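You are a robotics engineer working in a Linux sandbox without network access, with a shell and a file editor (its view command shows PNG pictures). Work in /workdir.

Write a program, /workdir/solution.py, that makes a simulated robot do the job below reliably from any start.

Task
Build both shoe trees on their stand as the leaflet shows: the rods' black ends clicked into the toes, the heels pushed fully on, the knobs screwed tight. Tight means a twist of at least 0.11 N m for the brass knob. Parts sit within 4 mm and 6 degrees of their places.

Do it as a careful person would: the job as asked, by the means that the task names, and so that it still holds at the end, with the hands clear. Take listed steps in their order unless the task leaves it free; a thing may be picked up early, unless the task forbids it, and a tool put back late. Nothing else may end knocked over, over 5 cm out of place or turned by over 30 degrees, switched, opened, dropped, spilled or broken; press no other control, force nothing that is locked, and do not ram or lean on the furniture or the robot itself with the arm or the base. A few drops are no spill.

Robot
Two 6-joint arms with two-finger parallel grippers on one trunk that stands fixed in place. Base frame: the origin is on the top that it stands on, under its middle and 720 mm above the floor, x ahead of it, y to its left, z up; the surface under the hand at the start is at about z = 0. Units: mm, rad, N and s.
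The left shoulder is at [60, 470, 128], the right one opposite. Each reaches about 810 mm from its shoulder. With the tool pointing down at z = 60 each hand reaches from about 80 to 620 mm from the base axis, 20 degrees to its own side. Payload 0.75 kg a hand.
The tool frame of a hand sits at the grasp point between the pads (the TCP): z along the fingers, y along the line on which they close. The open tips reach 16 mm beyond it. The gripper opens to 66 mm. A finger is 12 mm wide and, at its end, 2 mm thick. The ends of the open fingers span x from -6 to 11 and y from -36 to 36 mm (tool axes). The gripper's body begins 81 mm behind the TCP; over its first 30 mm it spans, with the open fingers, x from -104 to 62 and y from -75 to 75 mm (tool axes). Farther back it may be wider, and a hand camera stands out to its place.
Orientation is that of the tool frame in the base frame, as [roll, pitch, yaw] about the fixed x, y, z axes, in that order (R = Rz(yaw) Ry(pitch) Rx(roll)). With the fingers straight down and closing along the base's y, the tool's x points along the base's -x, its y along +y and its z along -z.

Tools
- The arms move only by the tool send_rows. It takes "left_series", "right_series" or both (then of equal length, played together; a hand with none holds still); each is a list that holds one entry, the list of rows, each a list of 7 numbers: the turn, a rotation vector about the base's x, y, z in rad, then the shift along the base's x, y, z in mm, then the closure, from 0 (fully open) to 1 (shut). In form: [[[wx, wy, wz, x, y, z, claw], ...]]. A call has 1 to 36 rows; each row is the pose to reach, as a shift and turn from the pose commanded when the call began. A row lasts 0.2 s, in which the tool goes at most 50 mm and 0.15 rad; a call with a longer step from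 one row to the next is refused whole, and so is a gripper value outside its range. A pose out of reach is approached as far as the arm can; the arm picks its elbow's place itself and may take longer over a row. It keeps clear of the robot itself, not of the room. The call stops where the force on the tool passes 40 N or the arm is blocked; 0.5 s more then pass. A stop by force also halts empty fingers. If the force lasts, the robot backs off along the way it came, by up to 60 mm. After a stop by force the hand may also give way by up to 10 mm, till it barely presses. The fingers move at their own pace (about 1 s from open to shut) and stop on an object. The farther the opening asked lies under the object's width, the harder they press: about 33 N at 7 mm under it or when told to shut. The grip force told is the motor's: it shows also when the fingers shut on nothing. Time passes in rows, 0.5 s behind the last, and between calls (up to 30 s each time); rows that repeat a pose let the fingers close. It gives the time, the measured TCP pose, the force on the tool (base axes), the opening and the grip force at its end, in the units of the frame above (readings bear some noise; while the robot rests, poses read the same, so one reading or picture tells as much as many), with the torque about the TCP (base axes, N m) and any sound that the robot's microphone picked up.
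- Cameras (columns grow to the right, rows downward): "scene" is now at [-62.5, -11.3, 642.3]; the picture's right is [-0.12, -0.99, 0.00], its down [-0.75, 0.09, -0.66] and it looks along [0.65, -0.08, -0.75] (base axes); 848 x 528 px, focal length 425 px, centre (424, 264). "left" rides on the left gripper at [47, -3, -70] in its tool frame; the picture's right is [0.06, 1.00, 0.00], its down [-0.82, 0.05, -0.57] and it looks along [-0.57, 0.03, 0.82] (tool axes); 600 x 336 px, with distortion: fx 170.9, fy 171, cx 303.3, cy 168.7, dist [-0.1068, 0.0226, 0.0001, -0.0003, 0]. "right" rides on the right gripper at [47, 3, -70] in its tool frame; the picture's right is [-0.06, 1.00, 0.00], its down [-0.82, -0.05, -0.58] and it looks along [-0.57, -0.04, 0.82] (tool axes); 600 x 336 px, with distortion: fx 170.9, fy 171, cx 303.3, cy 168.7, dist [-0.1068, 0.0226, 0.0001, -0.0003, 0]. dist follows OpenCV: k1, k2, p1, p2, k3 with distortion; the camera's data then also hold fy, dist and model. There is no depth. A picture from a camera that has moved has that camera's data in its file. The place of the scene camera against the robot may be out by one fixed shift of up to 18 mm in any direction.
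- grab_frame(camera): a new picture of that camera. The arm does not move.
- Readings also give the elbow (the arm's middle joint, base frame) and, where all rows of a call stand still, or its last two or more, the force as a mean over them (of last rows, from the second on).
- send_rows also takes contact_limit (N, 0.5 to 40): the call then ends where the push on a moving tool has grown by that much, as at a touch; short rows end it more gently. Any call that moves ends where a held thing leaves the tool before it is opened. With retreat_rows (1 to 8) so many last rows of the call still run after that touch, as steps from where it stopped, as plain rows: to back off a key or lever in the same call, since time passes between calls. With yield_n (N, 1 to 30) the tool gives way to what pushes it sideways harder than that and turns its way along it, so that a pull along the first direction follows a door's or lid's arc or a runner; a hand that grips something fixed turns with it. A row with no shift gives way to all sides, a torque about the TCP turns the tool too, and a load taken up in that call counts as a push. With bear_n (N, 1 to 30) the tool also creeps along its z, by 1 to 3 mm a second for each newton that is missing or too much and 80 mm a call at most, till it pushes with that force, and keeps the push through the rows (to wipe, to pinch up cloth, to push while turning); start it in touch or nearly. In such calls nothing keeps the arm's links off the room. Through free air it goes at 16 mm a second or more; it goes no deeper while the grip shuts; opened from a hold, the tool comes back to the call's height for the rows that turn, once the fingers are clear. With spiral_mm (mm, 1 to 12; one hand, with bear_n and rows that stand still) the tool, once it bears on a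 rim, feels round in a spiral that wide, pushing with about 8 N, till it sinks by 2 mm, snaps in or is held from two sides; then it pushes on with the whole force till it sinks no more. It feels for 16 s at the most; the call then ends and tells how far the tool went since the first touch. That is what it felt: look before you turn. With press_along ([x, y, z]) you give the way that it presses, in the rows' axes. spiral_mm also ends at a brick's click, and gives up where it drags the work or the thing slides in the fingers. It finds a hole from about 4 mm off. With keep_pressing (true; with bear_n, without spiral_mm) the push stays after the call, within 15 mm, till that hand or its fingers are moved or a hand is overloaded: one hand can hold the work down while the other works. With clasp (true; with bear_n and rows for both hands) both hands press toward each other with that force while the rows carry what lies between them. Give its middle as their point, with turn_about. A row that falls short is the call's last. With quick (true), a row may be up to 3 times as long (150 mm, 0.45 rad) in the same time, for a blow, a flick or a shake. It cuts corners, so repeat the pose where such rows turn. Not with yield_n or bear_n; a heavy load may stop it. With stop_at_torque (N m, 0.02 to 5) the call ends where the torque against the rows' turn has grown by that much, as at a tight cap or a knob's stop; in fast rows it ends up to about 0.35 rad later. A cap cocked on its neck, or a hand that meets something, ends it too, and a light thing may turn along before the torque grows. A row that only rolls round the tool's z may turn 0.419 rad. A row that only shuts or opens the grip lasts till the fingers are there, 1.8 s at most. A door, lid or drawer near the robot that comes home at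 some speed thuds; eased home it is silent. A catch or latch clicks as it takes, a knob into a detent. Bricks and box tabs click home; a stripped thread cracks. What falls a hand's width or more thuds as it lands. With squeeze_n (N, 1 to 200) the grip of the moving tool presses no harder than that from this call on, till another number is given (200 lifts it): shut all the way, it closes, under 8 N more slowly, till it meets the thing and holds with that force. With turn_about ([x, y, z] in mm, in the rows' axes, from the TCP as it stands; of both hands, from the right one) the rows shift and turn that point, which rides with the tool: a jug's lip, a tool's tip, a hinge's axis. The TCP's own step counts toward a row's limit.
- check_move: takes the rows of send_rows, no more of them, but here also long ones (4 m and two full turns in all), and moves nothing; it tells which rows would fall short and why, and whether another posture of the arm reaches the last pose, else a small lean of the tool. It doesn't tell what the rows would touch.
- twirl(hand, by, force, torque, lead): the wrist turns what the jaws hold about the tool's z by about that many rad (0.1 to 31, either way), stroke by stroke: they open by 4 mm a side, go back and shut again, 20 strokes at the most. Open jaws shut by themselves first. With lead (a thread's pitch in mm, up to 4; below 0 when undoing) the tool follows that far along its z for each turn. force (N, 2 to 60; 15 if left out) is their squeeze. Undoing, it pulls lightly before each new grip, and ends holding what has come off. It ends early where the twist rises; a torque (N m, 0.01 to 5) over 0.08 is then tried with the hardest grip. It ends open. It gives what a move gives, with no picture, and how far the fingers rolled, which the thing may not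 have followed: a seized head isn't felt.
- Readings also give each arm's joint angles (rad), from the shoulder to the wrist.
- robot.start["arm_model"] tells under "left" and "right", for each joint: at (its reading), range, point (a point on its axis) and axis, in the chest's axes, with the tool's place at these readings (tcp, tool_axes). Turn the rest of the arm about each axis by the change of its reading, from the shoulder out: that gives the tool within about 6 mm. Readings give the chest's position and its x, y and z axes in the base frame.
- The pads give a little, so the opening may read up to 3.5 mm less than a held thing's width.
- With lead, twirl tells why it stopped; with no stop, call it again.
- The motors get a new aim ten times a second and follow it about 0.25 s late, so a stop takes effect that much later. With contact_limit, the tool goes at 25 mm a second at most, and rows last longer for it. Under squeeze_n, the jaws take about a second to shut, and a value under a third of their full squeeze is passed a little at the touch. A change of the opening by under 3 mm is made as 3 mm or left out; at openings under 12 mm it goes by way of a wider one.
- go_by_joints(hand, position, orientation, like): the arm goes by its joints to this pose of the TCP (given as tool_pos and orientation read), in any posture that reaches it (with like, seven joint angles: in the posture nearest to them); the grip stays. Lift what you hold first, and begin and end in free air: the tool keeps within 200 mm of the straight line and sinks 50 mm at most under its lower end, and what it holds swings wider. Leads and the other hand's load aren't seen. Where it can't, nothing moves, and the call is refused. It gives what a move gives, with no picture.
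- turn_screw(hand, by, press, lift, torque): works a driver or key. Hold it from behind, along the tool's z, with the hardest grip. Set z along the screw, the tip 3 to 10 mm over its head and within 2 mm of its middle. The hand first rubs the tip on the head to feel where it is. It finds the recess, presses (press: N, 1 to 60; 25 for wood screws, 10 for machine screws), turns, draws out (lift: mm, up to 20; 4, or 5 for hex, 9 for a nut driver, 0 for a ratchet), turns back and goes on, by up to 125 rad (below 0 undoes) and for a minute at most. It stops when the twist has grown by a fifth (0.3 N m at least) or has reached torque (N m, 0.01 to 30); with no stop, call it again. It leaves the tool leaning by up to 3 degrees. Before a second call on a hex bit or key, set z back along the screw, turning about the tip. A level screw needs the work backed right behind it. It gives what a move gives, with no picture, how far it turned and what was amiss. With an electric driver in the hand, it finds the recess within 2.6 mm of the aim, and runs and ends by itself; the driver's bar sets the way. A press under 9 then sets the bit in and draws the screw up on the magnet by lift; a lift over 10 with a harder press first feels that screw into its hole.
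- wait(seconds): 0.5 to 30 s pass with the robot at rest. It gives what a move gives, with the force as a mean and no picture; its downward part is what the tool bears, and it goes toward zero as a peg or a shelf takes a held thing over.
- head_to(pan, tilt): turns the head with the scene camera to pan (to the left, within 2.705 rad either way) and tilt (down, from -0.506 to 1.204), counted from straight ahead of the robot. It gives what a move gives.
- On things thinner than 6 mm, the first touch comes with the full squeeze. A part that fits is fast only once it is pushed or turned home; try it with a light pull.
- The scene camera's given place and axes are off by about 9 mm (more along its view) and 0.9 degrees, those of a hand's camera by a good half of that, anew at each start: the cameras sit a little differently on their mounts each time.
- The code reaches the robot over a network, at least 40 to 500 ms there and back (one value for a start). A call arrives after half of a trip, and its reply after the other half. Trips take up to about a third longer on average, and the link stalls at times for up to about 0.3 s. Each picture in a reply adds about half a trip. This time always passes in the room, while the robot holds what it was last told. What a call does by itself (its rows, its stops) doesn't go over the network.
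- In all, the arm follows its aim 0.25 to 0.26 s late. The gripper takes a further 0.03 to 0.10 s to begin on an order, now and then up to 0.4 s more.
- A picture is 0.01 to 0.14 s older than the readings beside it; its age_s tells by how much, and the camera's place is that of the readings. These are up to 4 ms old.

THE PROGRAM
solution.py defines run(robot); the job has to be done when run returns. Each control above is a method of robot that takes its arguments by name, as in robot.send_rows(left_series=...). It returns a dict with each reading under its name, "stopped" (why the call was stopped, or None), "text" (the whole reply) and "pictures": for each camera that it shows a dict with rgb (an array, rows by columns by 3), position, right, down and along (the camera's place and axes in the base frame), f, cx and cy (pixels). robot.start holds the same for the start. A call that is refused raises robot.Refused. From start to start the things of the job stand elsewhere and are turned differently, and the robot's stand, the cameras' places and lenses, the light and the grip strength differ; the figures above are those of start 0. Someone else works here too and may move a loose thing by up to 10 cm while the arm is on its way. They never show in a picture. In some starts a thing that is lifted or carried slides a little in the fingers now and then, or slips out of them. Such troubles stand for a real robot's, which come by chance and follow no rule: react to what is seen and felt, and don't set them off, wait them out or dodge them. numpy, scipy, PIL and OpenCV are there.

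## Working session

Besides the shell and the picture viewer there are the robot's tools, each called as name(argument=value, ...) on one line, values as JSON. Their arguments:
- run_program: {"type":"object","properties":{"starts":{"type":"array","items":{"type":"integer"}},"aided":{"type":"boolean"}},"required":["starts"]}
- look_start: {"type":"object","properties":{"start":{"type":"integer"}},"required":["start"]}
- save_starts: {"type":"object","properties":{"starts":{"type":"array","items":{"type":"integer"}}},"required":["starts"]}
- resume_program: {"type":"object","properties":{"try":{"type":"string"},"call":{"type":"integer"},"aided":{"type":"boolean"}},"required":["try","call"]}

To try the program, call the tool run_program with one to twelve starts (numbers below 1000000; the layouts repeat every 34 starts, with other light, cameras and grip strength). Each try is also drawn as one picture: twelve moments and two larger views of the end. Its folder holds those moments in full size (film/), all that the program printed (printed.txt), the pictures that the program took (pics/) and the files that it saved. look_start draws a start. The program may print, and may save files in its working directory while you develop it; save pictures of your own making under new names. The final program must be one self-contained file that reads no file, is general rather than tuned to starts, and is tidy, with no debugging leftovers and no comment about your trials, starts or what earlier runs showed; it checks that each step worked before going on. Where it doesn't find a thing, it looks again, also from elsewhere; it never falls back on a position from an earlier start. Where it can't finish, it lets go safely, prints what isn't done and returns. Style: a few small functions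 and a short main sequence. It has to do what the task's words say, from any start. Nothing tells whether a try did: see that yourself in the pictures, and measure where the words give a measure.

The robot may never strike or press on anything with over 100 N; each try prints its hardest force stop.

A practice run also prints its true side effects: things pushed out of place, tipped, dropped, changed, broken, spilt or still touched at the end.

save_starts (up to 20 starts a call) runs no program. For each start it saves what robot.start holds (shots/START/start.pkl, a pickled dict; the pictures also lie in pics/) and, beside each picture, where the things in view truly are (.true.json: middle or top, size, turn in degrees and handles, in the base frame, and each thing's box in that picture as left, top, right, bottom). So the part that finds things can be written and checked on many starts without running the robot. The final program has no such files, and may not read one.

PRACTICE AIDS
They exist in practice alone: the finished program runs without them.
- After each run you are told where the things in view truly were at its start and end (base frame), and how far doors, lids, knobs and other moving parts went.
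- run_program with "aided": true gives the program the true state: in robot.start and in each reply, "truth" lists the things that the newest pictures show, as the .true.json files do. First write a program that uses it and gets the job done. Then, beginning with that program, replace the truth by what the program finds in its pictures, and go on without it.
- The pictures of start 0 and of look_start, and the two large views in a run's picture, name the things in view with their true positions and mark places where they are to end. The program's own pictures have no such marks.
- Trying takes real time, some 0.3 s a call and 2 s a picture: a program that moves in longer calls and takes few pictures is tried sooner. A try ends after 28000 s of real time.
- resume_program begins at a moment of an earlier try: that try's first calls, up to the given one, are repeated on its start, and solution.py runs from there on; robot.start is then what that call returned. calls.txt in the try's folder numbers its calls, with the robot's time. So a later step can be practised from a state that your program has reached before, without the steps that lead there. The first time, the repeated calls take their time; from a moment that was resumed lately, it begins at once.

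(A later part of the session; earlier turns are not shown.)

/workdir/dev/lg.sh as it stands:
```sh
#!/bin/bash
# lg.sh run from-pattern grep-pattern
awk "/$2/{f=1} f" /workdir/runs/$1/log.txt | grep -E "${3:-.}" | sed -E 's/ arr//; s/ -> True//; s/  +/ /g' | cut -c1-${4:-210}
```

```bash
cd /workdir; for s in 62 66 41 43 46 45; do echo == $s; dev/lg.sh 025_start$s "CHECKPOINT one3" "KNOB \[|STROKE|NIP|TREE|MISHAP|SEAT|PERT|TRUTH (knob|heel)|crack" 250 | sed -E 's/ yaw .*//; s/ z\([^)]*\)//g; s/Fit\(([0-9.]+) n[0-9]+ (<[^>]*>) \[[^]]*\]\)/\1 \2/' | cut -d' ' -f2- | cut -c1-150 | awk '/TRUTH heel/ && k {next} /STROKE/{k=1} {print}'; done
```

```text
== 62
684s TRUTH knob true [-133. 303. 20.] mine-true [-0. 0.7 0. ]
766s TRUTH knob true [-174. -27. 11.] mine-true [-0.7 -0.2 0. ]
817s TRUTH heel true [ 52. -83. 58.] mine-true [-0. 0.5 0.5]
822s KNOB [0 0] <-2.2 -0.2 49.6 | h-148.8> [15.30 17.10 2.40] 21.60
823s TRUTH knob true [ 51. -83. 94.] mine-true [-1.2 0.4 -0.9]
840s TRUTH heel true [ 51. -86. 66.] mine-true [-0.7 4. -7.4]
866s TREE 0.85 <50.0 15.2 26.7 | h0.3> <49.9 -84.5 32.5 | h0.1> 0.13 3.18 -0.30
866s TRUTH heel true [ 51. -85. 58.] mine-true [-1.1 0.5 0.5]
906s TREE 0.93 <50.5 14.7 26.7 | h0.8> <51.8 -81.4 32.4 | h0.6> 1.83 -0.40 -0.17
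906s TRUTH heel true [ 52. -82. 58.] mine-true [-0.2 0.7 0.4]
980s STROKE 319.97 [-1.5 -2.1 3.8] [5.40 6.40 1.50] [-0.12, 0.19, 0.07] 21.60
1022s STROKE 639.94 [-0.7 1.2 3.7] [11.00 13.80 4.70] [-0.32, 0.37, 0.04] 21.80
1060s STROKE 959.58 [-1.8 0.2 2.7] [4.60 5.40 0.60] [-0.02, 0.25, 0.02] 21.60
1106s STROKE 1279.68 [-2. -2. -1.6] [-6.10 -7.30 0.40] [0.25, -0.08, 0.02] 21.80
1149s STROKE 1599.62 [-2. -0.3 0.9] [-11.40 -15.30 0.20] [0.49, -0.26, 0.05] 21.60
1190s STROKE 1848.00 [-3.5 -1.4 0.1] [-4.50 -5.90 0.20] [0.32, -0.15, -0.03] 21.60
1228s NIP [0.0, 0.16, 0.26] 21.60 [ 0.3 -0.9 -1.5]
1269s TREE 0.82 <49.4 14.3 26.6 | h0.3> <48.4 -84.3 32.2 | h-2.7> 1.57 2.08 -0.92
1308s TREE 0.93 <50.3 14.6 26.6 | h1.1> <51.0 -81.6 32.4 | h1.0> 1.00 -0.30 -0.66
1316s SEAT 0.70 <50.5 -81.4 75.4 | h0.7> -0.73
1316s TRUTH knob true [ 51. -81. 87.] mine-true [-0.5 -0.4 -0.6]
1324s TREE 0.90 <50.1 14.6 26.6 | h1.0> <50.9 -81.4 32.0 | h0.7> 0.87 -0.50 -0.73
1378s PERTURBED -6
1387s TREE 0.77 <44.9 16.1 26.6 | h0.5> <49.7 -81.6 32.0 | h1.5> 0.26 1.22 -5.50
1431s TREE 0.87 <50.4 14.9 26.7 | h0.7> <50.8 -81.8 32.4 | h1.5> 0.84 0.20 -0.20
1478s TRUTH knob true [-102. 459. 11.] mine-true [0.8 0.6 0. ]
1519s MISHAP the left hand was stopped on its way
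1575s TRUTH knob true [-65. 496. 12.] mine-true [-1.5 0.9 -0.6]
1675s TRUTH knob true [-21. 329. 20.] mine-true [0.1 0.8 0. ]
1753s TRUTH knob true [-175. -25. 11.] mine-true [-0.1 -0.4 0. ]
== 66
754s TRUTH knob true [-202. 293. 11.] mine-true [0.6 1.5 0.4]
857s TRUTH knob true [-19. 329. 20.] mine-true [-0.2 1.5 0. ]
940s TRUTH knob true [-182. 40. 11.] mine-true [-0.5 0.4 0. ]
994s TRUTH heel true [-48. -83. 58.] mine-true [-0.2 1.4 0.8]
1001s KNOB [0 0] <-1.9 -0.3 49.2 | h-143.4> [3.40 3.90 9.60] 21.50
1002s TRUTH knob true [-49. -82. 93.] mine-true [-1.2 0.1 0. ]
1020s TRUTH heel true [-51. -87. 60.] mine-true [ 1.1 5.1 -1.3]
1050s TREE 0.91 <-50.0 14.9 26.7 | h0.3> <-49.4 -81.8 32.9 | h-0.6> 0.58 0.17 -0.22
1050s TRUTH heel true [-49. -82. 58.] mine-true [-0.4 0.2 0.9]
1129s STROKE 319.84 [-0.4 -1.7 3.1] [1.00 2.30 2.50] [-0.19, 0.19, 0.05] 22.00
1168s STROKE 639.74 [-0.8 -1. 2.8] [1.10 0.30 -0.60] [-0.15, 0.25, 0.02] 21.50
1213s STROKE 959.51 [-1. -1.5 2.2] [-0.30 -0.20 1.20] [-0.26, 0.07, 0.13] 21.50
1250s STROKE 1279.36 [-0.8 -1.1 1.5] [-0.90 -1.50 0.10] [-0.06, -0.05, 0.05] 21.80
1288s STROKE 1599.50 [-0.8 -0.8 0.9] [1.50 0.90 0.70] [-0.14, 0.24, 0.05] 21.50
1324s STROKE 1847.86 [-2.4 -0.5 1.4] [-1.00 -0.60 -0.30] [0.13, 0.01, -0.05] 21.20
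1361s NIP [0.0, 0.09, 0.25] 21.50 [-0.8 -0.9 -1.6]
1407s TREE 0.91 <-50.7 14.9 26.7 | h0.4> <-50.4 -84.1 32.9 | h-2.2> 0.37 2.53 -1.08
1454s TREE 0.90 <-50.1 15.0 26.6 | h0.3> <-49.4 -81.9 32.7 | h0.1> 0.63 0.37 -0.36
1463s SEAT 0.80 <-50.2 -81.8 76.7 | h-0.2> 0.11
1463s TRUTH knob true [-50. -81. 87.] mine-true [-0.2 -0.8 0.7]
1472s TREE 0.88 <-50.4 15.2 26.6 | h0.4> <-49.5 -81.5 32.5 | h0.3> 0.46 0.17 -0.73
1530s PERTURBED 12
1540s TREE 0.65 <-48.4 15.5 26.7 | h-3.0> <-54.8 -82.0 32.6 | h-2.7> 4.81 1.21 4.08
1589s TREE 0.83 <-49.5 14.4 26.8 | h0.1> <-49.0 -82.3 32.6 | h-0.5> 1.03 0.22 0.44
1653s TRUTH knob true [-114. 368. 20.] mine-true [0. 0.6 0. ]
1743s TRUTH knob true [-180. 41. 11.] mine-true [-0.8 -1. 0. ]
== 41
714s TRUTH knob true [-106. 383. 20.] mine-true [1.6 1.1 0. ]
796s TRUTH knob true [-182. 32. 11.] mine-true [ 0.4 -0.6 0. ]
846s TRUTH heel true [-47. -82. 58.] mine-true [0.5 0.3 0.7]
851s KNOB [0 0] <-0.9 -0.9 49.4 | h-143.9> [1.60 0.00 11.40] 21.80
852s TRUTH knob true [-46. -81. 93.] mine-true [-1.3 -1.6 0.1]
869s TRUTH heel true [-47. -86. 59.] mine-true [ 0.7 3.5 -0.4]
897s TREE 0.88 <-48.9 15.9 26.7 | h1.1> <-46.3 -81.8 32.8 | h1.2> 3.74 1.21 0.20
897s TRUTH heel true [-46. -81. 58.] mine-true [-0.3 -0.8 0.8]
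940s TREE 0.80 <-49.9 16.0 26.6 | h0.2> <-49.7 -81.0 32.5 | h0.4> 0.27 0.45 -0.11
940s TRUTH heel true [-50. -81. 58.] mine-true [0.3 0. 0.5]
1015s STROKE 319.92 [ 0. -0.6 3.1] [-0.90 -1.20 -0.30] [0.04, 0.11, 0.02] 21.80
1056s STROKE 639.64 [ 0.3 -0.7 2.3] [0.20 0.00 1.00] [0.06, 0.08, 0.02] 21.80
1093s STROKE 959.60 [0.4 0. 2. ] [0.30 0.80 0.00] [0.06, 0.11, 0.02] 21.80
1128s STROKE 1279.69 [ 0.5 -0. 1.1] [-2.60 -2.80 -0.30] [0.0, 0.15, 0.05] 21.80
1168s STROKE 1599.45 [ 1. -1.2 1.1] [1.40 2.90 3.20] [-0.22, 0.31, 0.08] 21.80
1209s STROKE 1847.52 [-1.2 -1.5 -0.5] [-1.30 -2.10 -0.40] [0.12, -0.11, -0.03] 21.80
1246s NIP [0.0, 0.13, 0.23] 21.80 [ 0.2 -0.6 0.4]
1290s TREE 0.84 <-51.0 15.0 26.6 | h0.8> <-50.3 -84.4 32.5 | h-1.9> 0.29 2.93 -1.63
1334s TREE 0.91 <-50.2 15.9 26.7 | h0.1> <-49.5 -81.2 32.6 | h0.2> 0.49 0.54 -0.31
1342s SEAT 0.64 <-49.4 -81.3 74.7 | h0.2> -1.89
1342s TRUTH knob true [-49. -82. 87.] mine-true [-0.4 0.7 -1.3]
1350s TREE 0.90 <-50.2 15.5 26.7 | h0.1> <-49.5 -81.3 32.5 | h0.3> 0.48 0.27 -0.25
1399s PERTURBED -9
1408s TREE 0.69 <-56.1 16.6 26.7 | h2.0> <-49.4 -81.4 32.7 | h2.1> 0.63 1.65 -7.72
1453s TREE 0.73 <-50.2 15.8 26.7 | h0.6> <-48.3 -81.5 32.7 | h1.3> 1.68 0.85 -0.62
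1493s TRUTH knob true [117. 368. 20.] mine-true [2.4 1.4 0. ]
1576s TRUTH knob true [-178. 34. 11.] mine-true [-0.4 0.4 0. ]
== 43
674s TRUTH knob true [ -3. 347. 20.] mine-true [0.3 0.5 0. ]
753s TRUTH knob true [-165. 20. 11.] mine-true [-0.5 -0. 0. ]
804s TRUTH heel true [ 52. -83. 58.] mine-true [0.2 0.6 0.6]
810s KNOB [0 0] <-1.1 -0.9 49.3 | h-153.5> [2.60 4.60 11.30] 21.80
811s TRUTH knob true [ 52. -84. 93.] mine-true [-0.9 0.7 -0.1]
827s TRUTH heel true [ 51. -90. 59.] mine-true [ 0.3 6.3 -0.5]
855s TREE 0.87 <49.8 14.2 26.6 | h1.2> <50.2 -85.2 32.6 | h-1.2> 0.16 2.86 -1.24
855s TRUTH heel true [ 51. -84. 58.] mine-true [-0.8 -1.1 0.6]
929s STROKE 319.26 [-1.1 -0.8 3.3] [1.90 1.90 2.10] [-0.2, -0.03, 0.07] 21.80
968s STROKE 639.73 [-1.3 0.1 3.4] [-2.40 -1.70 0.50] [0.22, -0.06, 0.02] 22.10
1004s STROKE 959.74 [-1.9 -0.7 1.1] [0.00 -0.90 0.40] [-0.01, 0.17, 0.06] 21.60
1053s STROKE 1279.64 [-0.9 -1.1 0.9] [0.40 0.20 -0.40] [-0.12, 0.24, 0.07] 21.80
1094s STROKE 1600.08 [0.3 0.1 0.4] [-0.30 -0.90 2.20] [0.13, 0.07, 0.03] 21.80
1140s STROKE 1849.59 [-1.5 -0.8 0.1] [-2.90 -4.20 0.00] [0.07, -0.06, 0.0] 21.80
1190s NIP [0.0, 0.09, 0.13, 0.15, 0.19, 0.26] 21.60 [-2. -2.1 -1.5]
1231s TREE 0.92 <48.7 13.7 26.6 | h0.3> <48.0 -84.8 32.6 | h-2.9> 2.02 2.01 -1.54
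1271s TREE 0.96 <49.2 15.1 26.6 | h0.6> <49.0 -81.4 32.5 | h0.6> 0.95 0.00 -1.30
1278s SEAT 0.71 <49.2 -81.9 74.8 | h0.3> -1.56
1278s TRUTH knob true [ 50. -82. 87.] mine-true [-0.8 0.1 -1.2]
1286s TREE 0.85 <49.2 14.8 26.6 | h0.5> <49.2 -81.6 32.3 | h0.1> 0.79 -0.11 -1.26
1335s PERTURBED -9
1344s TREE 0.74 <44.7 15.6 26.7 | h1.6> <49.6 -82.2 32.4 | h2.8> 0.43 1.40 -6.70
1395s TREE 0.89 <49.8 14.3 26.6 | h1.2> <51.1 -82.6 32.4 | h0.4> 1.13 0.42 -1.17
1433s TRUTH knob true [116. 382. 20.] mine-true [ 0.8 -0. 0. ]
1462s MISHAP the left hand was stopped on its way
1512s TRUTH knob true [104. 384. 21.] mine-true [ 1.1 0.4 -0.6]
1599s TRUTH knob true [-20. 332. 20.] mine-true [0.3 0.4 0.4]
1672s TRUTH knob true [-20. 332. 21.] mine-true [ 0.2 0.1 -0.6]
1744s TRUTH knob true [-12. 332. 21.] mine-true [ 0.7 0.7 -0.6]
1779s MISHAP the left hand was stopped on its way
1825s TRUTH knob true [ -4. 334. 21.] mine-true [-0.1 0.7 -0.6]
1920s TRUTH knob true [-18. 329. 20.] mine-true [0.2 0.7 0. ]
1999s TRUTH knob true [-162. 19. 11.] mine-true [-0.8 -0.7 0. ]
== 46
648s TRUTH knob true [-127. 394. 20.] mine-true [-2. 0.4 0. ]
727s TRUTH knob true [-167. 21. 11.] mine-true [-0.3 0.4 0. ]
777s TRUTH heel true [ 51. -83. 58.] mine-true [0.5 0.7 0.6]
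782s KNOB [0 0] <-1.0 -0.6 49.0 | h-153.8> [9.90 11.30 14.10] 21.70
783s TRUTH knob true [ 52. -83. 93.] mine-true [-1.6 0.1 -0.4]
798s TRUTH heel true [ 50. -87. 60.] mine-true [ 1.3 4.5 -1.5]
824s TREE 0.89 <50.3 14.1 26.6 | h1.1> <51.8 -83.4 32.5 | h1.4> 1.81 1.00 -0.61
824s TRUTH heel true [ 52. -83. 58.] mine-true [-0.2 -0.3 0.5]
893s STROKE 319.90 [-1.2 -1.3 3.6] [2.40 2.80 5.30] [-0.18, 0.3, 0.1] 21.70
928s STROKE 639.47 [-1.1 0. 2.4] [-1.30 -1.30 0.10] [0.12, -0.22, 0.05] 21.70
964s STROKE 959.60 [-0.2 0.4 2.2] [0.40 -1.10 0.60] [-0.04, 0.22, 0.04] 22.00
1000s STROKE 1279.40 [-1.2 -0.5 2.5] [-4.50 -3.80 -0.60] [0.13, 0.07, 0.04] 21.70
1040s STROKE 1599.63 [-2. -0.1 -0.1] [-5.70 -4.40 -0.40] [0.13, -0.01, 0.02] 21.70
1077s STROKE 1848.10 [-3.7 2.4 -0.1] [0.00 0.20 -0.70] [0.02, 0.1, -0.05] 21.30
1110s NIP [0.0, 0.24] 22.00 [ 0.6 0.1 -0.1]
1150s TREE 0.90 <50.3 14.9 26.6 | h1.6> <51.4 -83.1 32.4 | h-1.5> 1.38 1.48 -1.09
1187s TREE 0.89 <49.9 14.7 26.6 | h0.7> <50.3 -81.7 32.4 | h-0.2> 0.27 -0.14 -0.64
1194s SEAT 0.78 <49.9 -81.8 75.6 | h0.5> -0.66
1194s TRUTH knob true [ 51. -82. 87.] mine-true [-1.1 0.2 -0.4]
1201s TREE 0.89 <49.8 14.9 26.7 | h0.7> <50.4 -81.5 32.1 | h0.4> 0.36 -0.17 -0.87
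1244s PERTURBED -9
1253s TREE 0.61 <41.3 16.2 26.6 | h0.9> <46.8 -82.0 32.3 | h3.2> 3.24 1.72 -9.48
1293s TREE 0.89 <50.3 14.6 26.7 | h0.9> <51.2 -81.7 32.4 | h1.6> 1.22 -0.19 -0.39
1330s TRUTH knob true [ 12. 375. 20.] mine-true [-0.7 2. 0. ]
1404s TRUTH knob true [-163. 23. 11.] mine-true [-0.8 0.9 0. ]
== 45
769s TRUTH knob true [-105. 374. 20.] mine-true [2.4 1.1 0. ]
859s TRUTH knob true [-190. 28. 11.] mine-true [0.3 0.2 0. ]
914s TRUTH heel true [ 53. -82. 58.] mine-true [ 1. -0.3 0.6]
920s KNOB [0 0] <-1.0 -0.4 49.3 | h-153.6> [4.70 3.30 9.70] 21.60
922s TRUTH knob true [ 54. -82. 93.] mine-true [-1.1 -0.7 -0.2]
939s TRUTH heel true [ 53. -88. 61.] mine-true [ 0.5 5. -2.5]
969s TREE 0.94 <50.7 15.0 26.6 | h1.2> <52.2 -83.9 32.5 | h1.6> 2.22 2.40 -0.35
969s TRUTH heel true [ 52. -84. 58.] mine-true [0.2 0.1 0.5]
1043s STROKE 319.57 [-1. -1.6 4.8] [4.20 4.70 5.20] [-0.25, 0.35, 0.04] 21.80
1086s STROKE 639.48 [-1.1 -0.6 2.8] [-4.60 -4.10 1.30] [0.36, -0.16, 0.04] 21.60
1126s STROKE 959.37 [-1.4 -1.8 2. ] [-0.90 -1.30 2.00] [-0.26, 0.06, 0.08] 21.60
1173s STROKE 1279.57 [0.1 0.3 2.2] [-1.70 -1.10 0.90] [0.19, -0.14, 0.05] 21.30
1221s STROKE 1599.28 [-1.1 -2.5 -0.4] [-1.80 -0.30 0.50] [0.04, 0.11, 0.06] 21.60
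1259s STROKE 1841.62 [-1.4 -0.2 0.5] [-3.80 -3.20 -0.10] [0.14, -0.12, -0.06] 21.60
1300s NIP [0.0, 0.05, 0.05, 0.19, 0.25] 21.30 [-1.2 -1.4 -0.8]
1344s TREE 0.90 <49.5 14.2 26.6 | h0.4> <49.3 -83.7 32.4 | h-1.9> 0.70 1.43 -0.80
1392s TREE 0.96 <50.1 15.2 26.6 | h0.8> <51.5 -81.5 32.5 | h0.3> 1.49 0.24 -0.57
1400s SEAT 0.74 <50.5 -82.0 76.9 | h0.5> 0.56
1400s TRUTH knob true [ 52. -81. 87.] mine-true [-1.6 -1. 0.9]
1409s TREE 0.89 <49.6 15.8 26.6 | h0.7> <51.0 -81.4 32.2 | h0.6> 0.98 0.68 -0.98
1467s PERTURBED 12
1477s TREE 0.70 <51.7 16.3 26.7 | h-3.3> <44.5 -82.1 32.2 | h-3.8> 5.51 2.22 4.44
1525s TREE 0.97 <50.0 14.7 26.6 | h0.8> <50.8 -81.5 32.4 | h0.7> 0.80 -0.32 -0.63
1578s TRUTH knob true [161. 205. 11.] mine-true [-0.4 0.9 0.4]
1663s TRUTH knob true [-21. 331. 20.] mine-true [0. 0.8 0.4]
1756s TRUTH knob true [-17. 329. 20.] mine-true [0.4 0.7 0. ]
1838s TRUTH knob true [-186. 31. 11.] mine-true [-0.1 -1.8 0. ]
```

```bash
cd /workdir; awk '$2+0>=1433 && $2+0<=1470' runs/025_start43/log.txt | cut -c1-260; echo; awk '$2+0>=1512 && $2+0<=1785' runs/025_start43/log.txt | grep -vE "fit_part|sightings|> examine|shares" | cut -c1-200
```

```text
684 1433s    sightings pic103 Knob -> [<116.5 381.7 9.0 | h-0.0 z(0.0 0.0 +)>]
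684 1433s     knob shares [[0.92, 0.56, 0.5, 0.44, 0.56, 0.64, 0.54, 0.43, 0.6, 0.46, 0.4, 0.63, 0.69, 0.72, 0.69, 0.5, 0.5], [1.0, 0.49, 0.48, 0.5, 0.5, 0.55, 0.67, 0.72, 0.63, 0.54, 0.61, 0.55, 0.49, 0.61, 0.69, 0.66, 0.6]]
684 1433s    recognise_knob [pic102 pic103] [[116.3 381.9  22. ] [116.5 381.7  22. ]] -> <116.8 382.0 9.0 | h-0.8 z(0.0 -0.0 +)>
684 1433s    sightings pic102 Heel -> []
684 1433s    sightings pic102 Knob -> []
684 1433s   examine -> <116.8 382.0 9.0 | h-0.8 z(0.0 -0.0 +)>
684 1433s  find -> [left <116.8 382.0 9.0 | h-0.8 z(0.0 -0.0 +)>]
684 1433s  TRUTH knob true [116. 382.  20.] mine-true [ 0.8 -0.   0. ] yaw 23.00 tilt 0 stand [340.0, -27.0, 29.0] -90.00 <116.8 382.0 9.0 | h-0.8 z(0.0 -0.0 +)>
685 1433s  choose  left Knob <116.8 382.0 9.0 | h-0.8 z(0.0 -0.0 +)> [<3.0 0.0 27.0 | h-0.0 z(0.0 0.0 -)> <2.6 1.5 27.0 | h30.0 z(0.0 0.0 -)> <1.5 2.6 27.0 | h60.0 z(0.0 0.0 -)> <0.0 3.0 27.0 | h90.0 z(0.0 0.0 -)> <-1.5 2.6 27.0 | h120.0 z(-0.0 0.0 -)> <-2.6 1
685 1433s  > take  left Knob <116.8 382.0 9.0 | h-0.8 z(0.0 -0.0 +)> <0.0 3.0 27.0 | h90.0 z(0.0 0.0 -)>
686 1440s   set_gap left 46 ->  gap 46.10 N 0.00
687 1443s   move left <75.6 356.0 125.0 | h29.1 z(22.7 13.1 -)> -> None err [ 0.7 -0.7 -3.3  0.3  0.4 -0.1] F [  0.    0.9 -11. ] gap 46.10
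688 1448s   move left <116.8 385.0 125.0 | h89.2 z(-0.0 0.0 -)> -> None err [ 1.2 -1.2 -0.5  0.4  0.4  0.4] F [-11.8   2.7  -2.2] gap 46.10
689 1449s   move left <116.8 385.0 91.0 | h89.2 z(-0.0 0.0 -)> -> None err [ 0.7  0.6  1.6  0.  -0.2  0.3] F [ 3.6 -2.8  8. ] gap 46.10
691 1450s   fit_part pic104 Knob <116.8 382.0 9.0 | h-0.8 z(0.0 -0.0 +)> arr -> Fit(0.90 n45 <117.2 382.3 8.9 | h-1.0 z(0.0 -0.0 +)> [ 0.5  0.3 -0.1  0.   0.  -0.3])
692 1453s   move left <117.3 385.3 60.0 | h89.2 z(-0.0 0.0 -)> 10 -> None err [-0.1 -1.   2.2  0.2  0.2  0. ] F [ 3.  -0.4  6.9] gap 46.10
694 1454s   fit_part pic105 Knob <117.2 382.3 9.0 | h-0.8 z(0.0 -0.0 +)> arr -> Fit(0.92 n46 <116.7 382.5 9.2 | h-1.2 z(0.0 0.0 +)> [-0.6  0.2  0.2 -0.   0.  -0.4])
695 1456s   move left <116.7 385.4 46.0 | h89.2 z(-0.0 0.0 -)> 10 -> None err [-0.8  0.   0.5  0.2  0.   0.1] F [ 3.7 -1.6  7.2] gap 46.10
696 1458s   move left <116.7 385.5 36.0 | h89.2 z(-0.0 0.0 -)> 10 -> None err [-0.3  0.3  0.7  0.2  0.   0.1] F [ 4.2 -1.2  6.9] gap 46.10
696 1458s   settle left <116.7 385.5 36.0 | h89.2 z(-0.0 0.0 -)> 1.20 -> True err [-0.3  0.3  0.7  0.2  0.   0.1] F [ 4.2 -1.2  6.9] gap 46.10
697 1460s   set_gap left 0 ->  gap 22.00 N 23.20
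697 1460s  take -> 
698 1462s     # send_rows {} STOP stopped in row 7 (left hand): the held thing left the tool; the commanded pose is now the measured one []
698 1462s      ! the left hand was stopped on its way
698 1462s MISHAP the left hand was stopped on its way
698 1462s > clear 
700 1466s  set_gap left 46 ->  gap 46.30 N 0.10
701 1467s  move left <115.4 389.2 158.7 | h89.2 z(-0.4 -0.8 -)> -> None err [-1.1  4.6 -5.8 -0.7 -0.3  0.5] F [ -0.9   0.6 -10.1] gap 46.30

721 1512s    recognise_knob [pic108 pic109] [[ 98.6 385.8  22. ] [101.4 383.3  22. ]] -> <115.8 382.0 20.4 | h80.7 z(-77.6 12.4 -)>
721 1512s   examine -> <115.8 382.0 20.4 | h80.7 z(-77.6 12.4 -)>
721 1512s  find -> [left <115.8 382.0 20.4 | h80.7 z(-77.6 12.4 -)>]
721 1512s  TRUTH knob true [104. 384.  21.] mine-true [ 1.1  0.4 -0.6] yaw 72.00 tilt 90 stand [340.0, -27.0, 29.0] -90.00 <115.8 382.0 20.4 | h80.7 z(-77.6 12.4 -)>
721 1512s      ! there is no room to take the knob
722 1512s  choose  left Knob <115.8 382.0 20.4 | h80.7 z(-77.6 12.4 -)> [<3.0 0.0 27.0 | h-0.0 z(0.0 0.0 -)> <2.6 1.5 27.0 | h30.0 z(0.0 0.0 -)> <1.5 2.6 27.0 | h60.0 z(0.0 0.0 -)> <0.0 3.0 27.0 | h90
722 1512s  > take  left Knob <115.8 382.0 20.4 | h80.7 z(-77.6 12.4 -)> <0.0 12.8 16.0 | h90.0 z(-0.0 -70.0 -)>
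723 1517s   set_gap left 46 ->  gap 46.10 N 0.00
724 1520s   move left <59.4 356.6 125.0 | h28.4 z(23.9 12.2 -)> -> None err [ 0.6 -0.1 -2.4  0.2 -0.2  0.4] F [  0.8   0.2 -11. ] gap 46.10
725 1527s   move left <81.8 389.5 125.0 | h-12.4 z(19.5 -4.2 -)> -> None err [ 0.2 -0.4  0.5  0.   0.9  0.5] F [15.5 -5.9  0.8] gap 46.10
726 1529s   move left <81.8 389.5 84.9 | h-12.4 z(19.5 -4.2 -)> -> None err [-0.5  0.4  1.2 -0.1  0.3  0. ] F [ 2.7 -1.   8. ] gap 46.10
729 1532s   move left <91.0 386.5 55.7 | h-12.4 z(19.5 -4.2 -)> 10 -> None err [-1.5 -0.1  0.6  0.1  0.4 -0.5] F [0.5 0.  6.8] gap 46.10
732 1536s   move left <95.6 384.7 42.6 | h-12.4 z(19.5 -4.2 -)> 10 -> None err [-0.5 -0.6 -0.1 -0.1  0.1 -0.6] F [-9.1  3.5  3.7] gap 46.10
733 1537s   move left <99.0 383.9 33.2 | h-12.4 z(19.5 -4.2 -)> 10 -> None err [-1.2 -1.1  1.1 -0.3  0.1 -0.1] F [-10.2   2.9   3.7] gap 46.10
734 1538s   settle left <99.0 383.9 33.2 | h-12.4 z(19.5 -4.2 -)> 1.20 -> True err [ 0.1  1.1 -0.1 -0.3 -0.8  0.1] F [ 9.  -4.1  1.9] gap 46.10
735 1540s   set_gap left 0 ->  gap 22.30 N 23.00
735 1540s  take -> 
736 1542s  move left <98.7 385.3 73.8 | h-12.3 z(20.2 -4.6 -)> -> None err [ 0.7  2.3 -3.7  0.2  0.3  0.5] F [ -0.5   1.1 -12. ] gap 22.30
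738 1553s  move left <-20.1 326.5 67.8 | h90.1 z(0.2 20.8 -)> -> None err [ 3.4  1.   2.3  0.7 -2.  -0.4] F [-7.1  8.3 -1.2] gap 22.30
739 1555s  move left <-20.1 326.5 42.8 | h90.1 z(0.2 20.8 -)> 10 -> None err [ 0.7  0.9  0.1  0.5 -0.8  0.1] F [-1.  -0.6  4.3] gap 22.30
741 1559s  put down <-20.4 343.3 21.0 | h112.7 z(-0.1 -89.6 -)>
743 1562s  set_gap left 46 ->  gap 46.10 N 0.10
744 1564s  move left <-21.5 308.8 79.9 | h90.0 z(1.4 21.3 -)> -> None err [ 0.5  0.3 -2.9  0.7  0.3  0. ] F [ -1.    1.1 -10.5] gap 46.10
744 1564s  > find  [left right] Knob [-180 0 0] <-20.0 343.0 20.4 | h-0.0 z(0.0 -90.0 +)>
746 1566s    set_gap left 66 ->  gap 66.10 N 0.10
747 1568s    move left <-21.3 308.0 125.0 | h89.9 z(1.4 21.7 -)> -> None err [ 1.9 -0.5 -0.9  0.4  0.  -0.2] F [-1.4  0.1 -9.9] gap 66.10
749 1580s    move left <-63.6 349.6 125.0 | h-32.4 z(22.5 -14.1 -)> -> None err [ 0.3  1.1  3.6 -1.5  0.3  0.5] F [ 9.4 -7.2  3.9] gap 66.10
750 1582s    move left <-63.6 349.6 62.0 | h-32.4 z(22.5 -14.1 -)> -> None err [-1.7  0.3  4.3 -0.7  0.1 -0.4] F [0.4 0.6 9.8] gap 66.10
754 1586s    move left <-65.4 349.9 125.0 | h-32.9 z(22.4 -14.9 -)> -> None err [ 0.6 -0.8 -1.7  0.   0.1  0.2] F [  1.2  -2.1 -12. ] gap 66.10
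756 1595s    move left <-65.5 313.4 125.0 | h12.6 z(26.3 5.7 -)> -> None err [ 1.3 -2.5  0.1 -0.  -0.9 -1. ] F [-3.6 12.  -3.9] gap 66.10
757 1598s    move left <-65.5 313.4 63.6 | h12.6 z(26.3 5.7 -)> -> None err [-1.   0.2  1.2 -0.5 -0.7 -0.3] F [0.5 1.  4.6] gap 66.10
759 1599s    recognise_knob [pic112 pic113] [[-20.8 330.4  22. ] [-21.  331.6  22. ]] -> <-19.3 343.4 20.4 | h-163.7 z(-2.1 -87.9 -)>
759 1599s   examine -> <-19.3 343.4 20.4 | h-163.7 z(-2.1 -87.9 -)>
759 1599s  find -> [left <-19.3 343.4 20.4 | h-163.7 z(-2.1 -87.9 -)>]
759 1599s  TRUTH knob true [-20. 332.  20.] mine-true [0.3 0.4 0.4] yaw 177.00 tilt 90 stand [340.0, -27.0, 29.0] -90.00 <-19.3 343.4 20.4 | h-163.7 z(-2.1 -87.9 -)>
759 1599s      ! there is no room to take the knob
760 1599s  choose  left Knob <-19.3 343.4 20.4 | h-163.7 z(-2.1 -87.9 -)> [<3.0 0.0 27.0 | h-0.0 z(0.0 0.0 -)> <2.6 1.5 27.0 | h30.0 z(0.0 0.0 -)> <1.5 2.6 27.0 | h60.0 z(0.0 0.0 -)> <0.0 3.0 27.0 | h
760 1599s  > take  left Knob <-19.3 343.4 20.4 | h-163.7 z(-2.1 -87.9 -)> <8.8 9.3 11.0 | h-45.0 z(-30.0 -60.0 -)>
761 1605s   set_gap left 46 ->  gap 46.10 N 0.20
762 1608s   move left <-67.1 314.5 125.0 | h12.5 z(26.7 5.3 -)> -> None err [ 1.  -0.5 -0.9  0.3 -0.2  0.3] F [  0.   -0.2 -12.5] gap 46.10
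764 1617s   move left <16.6 331.1 125.0 | h-2.1 z(-30.0 1.0 -)> -> None err [ 0.8 -1.4 -2.3  1.2 -0.   0.8] F [-16.9   5.6  -3.9] gap 46.10
765 1619s   move left <16.6 331.1 77.4 | h-2.1 z(-30.0 1.0 -)> -> None err [ 1.1 -0.8  0.9  0.5  0.1  0.2] F [ 3.2 -2.3  6.5] gap 46.10
768 1623s   move left <0.4 331.6 50.5 | h-2.1 z(-30.0 1.0 -)> 10 -> None err [ 0.4 -0.7 -0.4  0.3  0.1 -0.1] F [ 6.8 -2.8  5.3] gap 46.10
771 1626s   move left <-6.6 331.9 38.4 | h-2.1 z(-30.0 1.0 -)> 10 -> None err [-0.8  0.6 -0.8  0.2  0.1  0.3] F [ 7.6 -2.4  3.4] gap 46.10
772 1628s   move left <-11.6 332.1 29.7 | h-2.1 z(-30.0 1.0 -)> 10 -> None err [-0.9  0.8  0.6  0.1 -0.2 -0.1] F [ 6.1 -2.1  5.2] gap 46.10
773 1629s   settle left <-11.6 332.1 29.7 | h-2.1 z(-30.0 1.0 -)> 1.20 -> True err [-0.   0.5  0.  -0.2 -0.3  0.1] F [ 1.6 -0.9 -0.1] gap 46.10
774 1630s   set_gap left 0 ->  gap 22.00 N 22.80
774 1630s  take -> 
775 1632s  move left <-11.1 332.1 64.7 | h0.2 z(-29.7 -0.2 -)> -> None err [-0.7 -1.3 -2.9  0.2  0.5 -0.2] F [-0.1 -0.8 -9.7] gap 22.00
776 1634s  move left <-11.1 332.1 39.7 | h0.2 z(-29.7 -0.2 -)> 10 -> None err [ 0.5 -0.2  4.4 -0.3 -0.7 -0. ] F [ 2.8 -2.8  6.2] gap 22.00
778 1638s  put down <-19.9 343.5 23.2 | h55.1 z(0.2 -89.6 +)>
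780 1641s  set_gap left 46 ->  gap 45.90 N 0.00
781 1642s  move left <13.6 333.7 76.4 | h0.4 z(-29.3 -0.7 -)> -> None err [-0.4  1.  -4.2  0.5  0.4 -0.1] F [ -2.8   0.2 -10.1] gap 45.90
781 1642s  > find  [left right] Knob [-180 0 0] <-20.0 343.0 20.4 | h-0.0 z(0.0 -90.0 +)>
783 1644s    set_gap left 66 ->  gap 65.90 N 0.00
784 1646s    move left <14.4 335.5 125.0 | h0.3 z(-29.6 -0.4 -)> -> None err [ 0.7 -1.1 -2.3 -0.1 -0.   0.2] F [ -1.2   1.3 -10.7] gap 65.90
785 1652s    move left <-63.6 349.6 125.0 | h-32.4 z(22.5 -14.1 -)> -> None err [ 0.6  1.4  3.8 -0.5 -0.4 -0.5] F [12.2 -7.2  3.6] gap 65.90
786 1654s    move left <-63.6 349.6 62.0 | h-32.4 z(22.5 -14.1 -)> -> None err [-1.   0.9  3.6 -0.2 -0.3 -0.2] F [ 0.8 -0.2 10.5] gap 65.90
790 1659s    move left <-65.0 350.7 125.0 | h-32.8 z(22.7 -14.4 -)> -> None err [ 0.9  1.1 -1.1 -0.1  0.5  0.1] F [  2.   -1.7 -12.2] gap 65.90
792 1668s    move left <-65.2 313.0 125.0 | h12.5 z(26.3 5.7 -)> -> None err [-0.  -2.3  1.4 -0.1 -1.  -1.1] F [-5.4 11.4 -4. ] gap 65.90
793 1670s    move left <-65.2 313.0 63.6 | h12.5 z(26.3 5.7 -)> -> None err [ 0.5 -1.4  1.9 -0.6 -0.6 -0.3] F [-0.2 -3.2  8.8] gap 65.90
795 1672s    recognise_knob [pic116 pic117] [[-20.5 330.   22. ] [-20.6 331.5  22. ]] -> <-20.4 343.1 20.4 | h-175.6 z(3.3 -86.7 -)>
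795 1672s   examine -> <-20.4 343.1 20.4 | h-175.6 z(3.3 -86.7 -)>
795 1672s  find -> [left <-20.4 343.1 20.4 | h-175.6 z(3.3 -86.7 -)>]
795 1672s  TRUTH knob true [-20. 332.  21.] mine-true [ 0.2  0.1 -0.6] yaw -179.00 tilt 90 stand [340.0, -27.0, 29.0] -90.00 <-20.4 343.1 20.4 | h-175.6 z(3.3 -86.7 -)>
795 1672s      ! there is no room to take the knob
796 1672s  choose  left Knob <-20.4 343.1 20.4 | h-175.6 z(3.3 -86.7 -)> [<3.0 0.0 27.0 | h-0.0 z(0.0 0.0 -)> <2.6 1.5 27.0 | h30.0 z(0.0 0.0 -)> <1.5 2.6 27.0 | h60.0 z(0.0 0.0 -)> <0.0 3.0 27.0 | h9
796 1672s  > take  left Knob <-20.4 343.1 20.4 | h-175.6 z(3.3 -86.7 -)> <8.8 9.3 11.0 | h-45.0 z(-30.0 -60.0 -)>
797 1678s   set_gap left 46 ->  gap 45.90 N 0.00
798 1681s   move left <-65.3 313.2 125.0 | h12.4 z(26.6 5.3 -)> -> None err [-0.3 -0.3 -2.2  0.3 -0.1  0. ] F [  0.5  -0.9 -11.5] gap 45.90
800 1691s   move left <16.5 334.2 125.0 | h3.3 z(-29.9 -1.6 -)> -> None err [ 0.8 -1.4 -1.8  1.4  0.   0.8] F [-17.    7.4  -3.2] gap 45.90
801 1693s   move left <16.5 334.2 77.4 | h3.3 z(-29.9 -1.6 -)> -> None err [ 0.3 -0.2 -0.3  0.5  0.2 -0. ] F [ 2.8 -1.6  6.9] gap 45.90
804 1696s   move left <0.0 333.0 50.5 | h3.3 z(-29.9 -1.6 -)> 10 -> None err [-0.6  0.4 -1.3  0.4  0.2  0.1] F [ 7.1 -2.6  2.4] gap 45.90
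807 1699s   move left <-6.7 332.7 38.4 | h3.3 z(-29.9 -1.6 -)> 10 -> None err [-0.1  0.7  1.3  0.3 -0.1  0.1] F [ 6.7 -2.2  6.2] gap 45.90
808 1701s   move left <-11.7 332.4 29.7 | h3.3 z(-29.9 -1.6 -)> 10 -> None err [ 0.1 -0.4  2.3 -0.1 -0.3  0.2] F [ 4.8 -1.2  7.1] gap 45.90
809 1702s   settle left <-11.7 332.4 29.7 | h3.3 z(-29.9 -1.6 -)> 1.20 -> True err [-0.1 -0.1 -0.2 -0.2 -0.5  0. ] F [ 8.9 -5.   2.3] gap 45.90
810 1704s   set_gap left 0 ->  gap 22.00 N 23.50
810 1704s  take -> 
811 1705s  move left <-11.9 332.0 63.1 | h0.2 z(-29.5 -0.3 -)> -> None err [-0.2  1.1 -3.6  0.1  0.3 -0. ] F [ -1.6   0.9 -10.8] gap 22.00
812 1707s  move left <-11.9 332.0 38.1 | h0.2 z(-29.5 -0.3 -)> 10 -> None err [ 0.2 -1.3  2.3 -0.2 -0.1 -0. ] F [5.1 0.1 5.4] gap 22.00
814 1711s  put down <-19.8 344.1 20.3 | h67.4 z(0.0 -89.8 +)>
816 1714s  set_gap left 46 ->  gap 45.90 N 0.20
817 1716s  move left <12.4 333.4 72.0 | h0.2 z(-29.1 -0.4 -)> -> None err [-0.1 -0.1 -3.6  0.5  0.4 -0.2] F [ -2.3   0.3 -10.6] gap 45.90
817 1716s  > find  [left right] Knob [-180 0 0] <-20.0 343.0 20.4 | h-0.0 z(0.0 -90.0 +)>
819 1717s    set_gap left 66 ->  gap 65.90 N 0.10
820 1719s    move left <13.7 333.7 125.0 | h0.4 z(-29.3 -0.2 -)> -> None err [ 0.9 -0.7 -1.7 -0.2  0.3  0. ] F [-1.2  1.3 -9.6] gap 65.90
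821 1725s    move left <-63.6 349.6 125.0 | h-32.4 z(22.5 -14.1 -)> -> None err [ 0.7  1.3  3.7 -0.5 -0.3 -0.7] F [12.4 -6.4  4.2] gap 65.90
822 1728s    move left <-63.6 349.6 62.0 | h-32.4 z(22.5 -14.1 -)> -> None err [-1.3  0.5  3.6 -0.4 -0.2 -0.6] F [1.1 0.6 9.5] gap 65.90
826 1732s    move left <-65.2 350.3 125.0 | h-33.0 z(22.5 -14.7 -)> -> None err [ 0.8  1.8 -2.   0.  -0.   0.4] F [  1.   -2.6 -11.6] gap 65.90
828 1741s    move left <-56.7 312.9 125.0 | h13.4 z(26.2 6.1 -)> -> None err [ 1.6 -3.1  0.9 -0.4 -1.4 -0.6] F [-2.8  4.6 -0.7] gap 65.90
829 1743s    move left <-56.7 312.9 63.6 | h13.4 z(26.2 6.1 -)> -> None err [-0.7 -0.2  1.6 -0.5 -0.4 -0.1] F [ 0.  -3.2  7.1] gap 65.90
831 1744s    recognise_knob [pic120 pic121] [[-12.2 330.6  22. ] [-12.6 331.7  22. ]] -> <-11.5 343.7 20.4 | h-165.4 z(1.2 -88.8 -)>
831 1744s   examine -> <-11.5 343.7 20.4 | h-165.4 z(1.2 -88.8 -)>
831 1744s  find -> [left <-11.5 343.7 20.4 | h-165.4 z(1.2 -88.8 -)>]
831 1744s  TRUTH knob true [-12. 332.  21.] mine-true [ 0.7  0.7 -0.6] yaw 0.00 tilt 90 stand [340.0, -27.0, 29.0] -90.00 <-11.5 343.7 20.4 | h-165.4 z(1.2 -88.8 -)>
831 1744s      ! there is no room to take the knob
832 1744s  choose  left Knob <-11.5 343.7 20.4 | h-165.4 z(1.2 -88.8 -)> [<3.0 0.0 27.0 | h-0.0 z(0.0 0.0 -)> <2.6 1.5 27.0 | h30.0 z(0.0 0.0 -)> <1.5 2.6 27.0 | h60.0 z(0.0 0.0 -)> <0.0 3.0 27.0 | h9
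832 1744s  > take  left Knob <-11.5 343.7 20.4 | h-165.4 z(1.2 -88.8 -)> <8.8 9.3 11.0 | h-45.0 z(-30.0 -60.0 -)>
833 1751s   set_gap left 46 ->  gap 45.90 N 0.00
834 1754s   move left <-58.0 313.8 125.0 | h13.3 z(26.6 5.7 -)> -> None err [ 1.1  0.4 -1.6  0.2 -0.3  0.3] F [  1.    0.2 -10.1] gap 45.90
836 1764s   move left <25.1 333.4 125.0 | h1.2 z(-30.0 -0.6 -)> -> None err [ 1.2 -2.2 -1.6  1.2  0.3  0.6] F [-17.1   6.5  -3.4] gap 45.90
837 1766s   move left <25.1 333.4 77.4 | h1.2 z(-30.0 -0.6 -)> -> None err [-0.2 -1.5  0.1  0.5  0.  -0. ] F [ 4.8 -2.   5.6] gap 45.90
840 1769s   move left <8.4 333.2 50.5 | h1.2 z(-30.0 -0.6 -)> 10 -> None err [-2.1  0.  -2.5  0.4  0.3 -0.2] F [ 7.  -2.1  5.2] gap 45.90
843 1772s   move left <1.7 333.1 38.4 | h1.2 z(-30.0 -0.6 -)> 10 -> None err [-1.3  0.1 -0.   0.2  0.1  0.1] F [ 6.5 -2.7  4.1] gap 45.90
844 1774s   move left <-3.3 333.0 29.7 | h1.2 z(-30.0 -0.6 -)> 10 -> None err [ 0.5  0.2  1.7 -0.  -0.3  0.1] F [ 4.8 -1.5  6.4] gap 45.90
845 1775s   settle left <-3.3 333.0 29.7 | h1.2 z(-30.0 -0.6 -)> 1.20 -> True err [-0.2  0.8  0.2 -0.1 -0.3  0.2] F [11.  -3.8  1.2] gap 45.90
846 1777s   set_gap left 0 ->  gap 22.00 N 22.70
846 1777s  take -> 
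847 1779s     # send_rows {} STOP stopped in row 4 (left hand): the held thing left the tool; the commanded pose is now the measured one []
847 1779s      ! the left hand was stopped on its way
847 1779s MISHAP the left hand was stopped on its way
847 1779s > clear 
849 1782s  set_gap left 46 ->  gap 45.90 N 0.10
850 1784s  move left <12.1 328.7 104.8 | h-1.0 z(-29.4 0.1 -)> -> None err [-2.2 -2.7 -5.2 -0.7 -0.4 -1.5] F [-14.7   5.7  -3.7] gap 45.90
```

```bash
cd /workdir; awk '$2+0>=1478 && $2+0<=1522' runs/025_start62/log.txt | cut -c1-260
```

```text
706 1478s    sightings pic107 Knob -> [<-95.7 453.1 0.0 | h-0.0 z(0.0 0.0 +)>]
706 1478s     knob shares [[0.57, 0.95, 0.84, 0.75, 0.59, 0.56, 0.64, 0.58, 0.48, 0.55, 0.51, 0.49, 0.44, 0.49, 0.71, 0.64, 0.75], [0.53, 0.69, 0.38, 0.67, 0.69, 0.84, 0.83, 0.55, 0.53, 0.59, 0.39, 0.49, 0.61, 0.51, 0.52, 0.52, 0.44]]
706 1478s    recognise_knob [pic106 pic107] [[-101.   452.5   13. ] [-95.7 453.1  13. ]] -> <-101.2 459.6 22.0 | h-179.9 z(0.0 0.0 -)>
706 1478s    sightings pic106 Heel -> []
706 1478s    sightings pic106 Knob -> []
706 1478s   examine -> <-101.2 459.6 22.0 | h-179.9 z(0.0 0.0 -)>
706 1478s  find -> [left <-101.2 459.6 22.0 | h-179.9 z(0.0 0.0 -)>]
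706 1478s  TRUTH knob true [-102.  459.   11.] mine-true [0.8 0.6 0. ] yaw 13.00 tilt 180 stand [343.0, 22.0, 29.0] -90.00 <-101.2 459.6 22.0 | h-179.9 z(0.0 0.0 -)>
707 1478s  choose  left Knob <-101.2 459.6 22.0 | h-179.9 z(0.0 0.0 -)> [<3.0 0.0 27.0 | h-0.0 z(0.0 0.0 -)> <2.6 1.5 27.0 | h30.0 z(0.0 0.0 -)> <1.5 2.6 27.0 | h60.0 z(0.0 0.0 -)> <0.0 3.0 27.0 | h90.0 z(0.0 0.0 -)> <-1.5 2.6 27.0 | h120.0 z(-0.0 0.0 -)> <-2.
707 1478s  > take  left Knob <-101.2 459.6 22.0 | h-179.9 z(0.0 0.0 -)> <8.9 -5.2 6.9 | h150.0 z(-33.8 18.7 +)>
708 1486s   set_gap left 46 ->  gap 46.00 N 0.00
709 1488s   move left <-68.1 415.4 125.0 | h135.1 z(-19.0 18.7 -)> -> None err [ 1.  -0.3 -3.8  0.1 -0.   0.1] F [ 0.  -0.4 -9.8] gap 46.00
710 1489s   move left <-35.7 409.9 125.0 | h135.1 z(-19.0 18.7 -)> -> None err [-0.4 -0.1  0.9 -0.2 -0.3  0. ] F [-11.1   3.1  -3.1] gap 46.00
712 1500s   move left <-34.5 486.3 125.0 | h30.1 z(-33.8 -18.8 -)> -> None err [-0.6 -2.   1.1  0.5  0.7  0.3] F [-5.8 -2.4  0.1] gap 46.00
713 1502s   move left <-61.7 482.5 125.0 | h30.1 z(-33.8 -18.8 -)> -> None err [-1.2 -1.  -1.6  0.2  0.8  0.2] F [13.5  3.5 -0.5] gap 46.00
714 1504s   move left <-61.7 482.5 57.3 | h30.1 z(-33.8 -18.8 -)> -> None err [-1.4 -0.9  1.8  0.1 -0.1 -0. ] F [ 3.  -0.3  5.6] gap 46.00
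716 1505s   fit_part pic108 Knob <-101.2 459.6 22.0 | h-179.9 z(0.0 0.0 -)> arr -> Fit(0.80 n51 <-102.8 458.8 21.8 | h-179.9 z(-0.1 -0.0 -)> [-1.6 -0.9 -0.2 -0.   0.1  0. ])
717 1508s   move left <-80.5 471.7 33.5 | h30.1 z(-33.8 -18.8 -)> 10 -> None err [-0.9 -0.7  2.  -0.1 -0.4 -0.2] F [2.9 1.7 5.9] gap 46.00
719 1509s   fit_part pic109 Knob <-102.8 458.8 22.0 | h-179.9 z(0.0 0.0 -)> arr -> Fit(0.73 n44 <-102.6 459.0 21.7 | h-180.0 z(0.0 0.0 -)> [ 0.2  0.3 -0.3 -0.  -0.  -0.1])
720 1511s   move left <-88.1 467.5 22.8 | h30.1 z(-33.8 -18.8 -)> 10 -> None err [-0.  -0.5  1.1  0.  -0.4 -0.2] F [3.4 1.2 6.6] gap 46.00
721 1512s   move left <-93.7 464.2 15.1 | h30.1 z(-33.8 -18.8 -)> 10 -> None err [-0.8 -0.6  0.8 -0.3  0.3  0.1] F [2.7 1.8 6.8] gap 46.00
722 1513s   settle left <-93.7 464.2 15.1 | h30.1 z(-33.8 -18.8 -)> 1.20 -> True err [-0.1  0.2 -0.5 -0.   0.   0. ] F [-4.8 -1.1  1.9] gap 46.00
723 1515s   set_gap left 0 ->  gap 21.60 N 32.60
723 1515s  take -> 
724 1517s  move left <-93.2 464.0 64.5 | h30.2 z(-33.5 -18.9 -)> -> None err [ 1.6  0.8 -3.3  0.1  0.7 -0.1] F [ -1.1   0.7 -10.1] gap 21.60
725 1519s     # send_rows {} STOP stopped in row 6 (left hand): the held thing left the tool; the commanded pose is now the measured one []
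725 1519s      ! the left hand was stopped on its way
725 1519s MISHAP the left hand was stopped on its way
725 1519s > clear 
727 1522s  set_gap left 46 ->  gap 45.80 N 0.10
```

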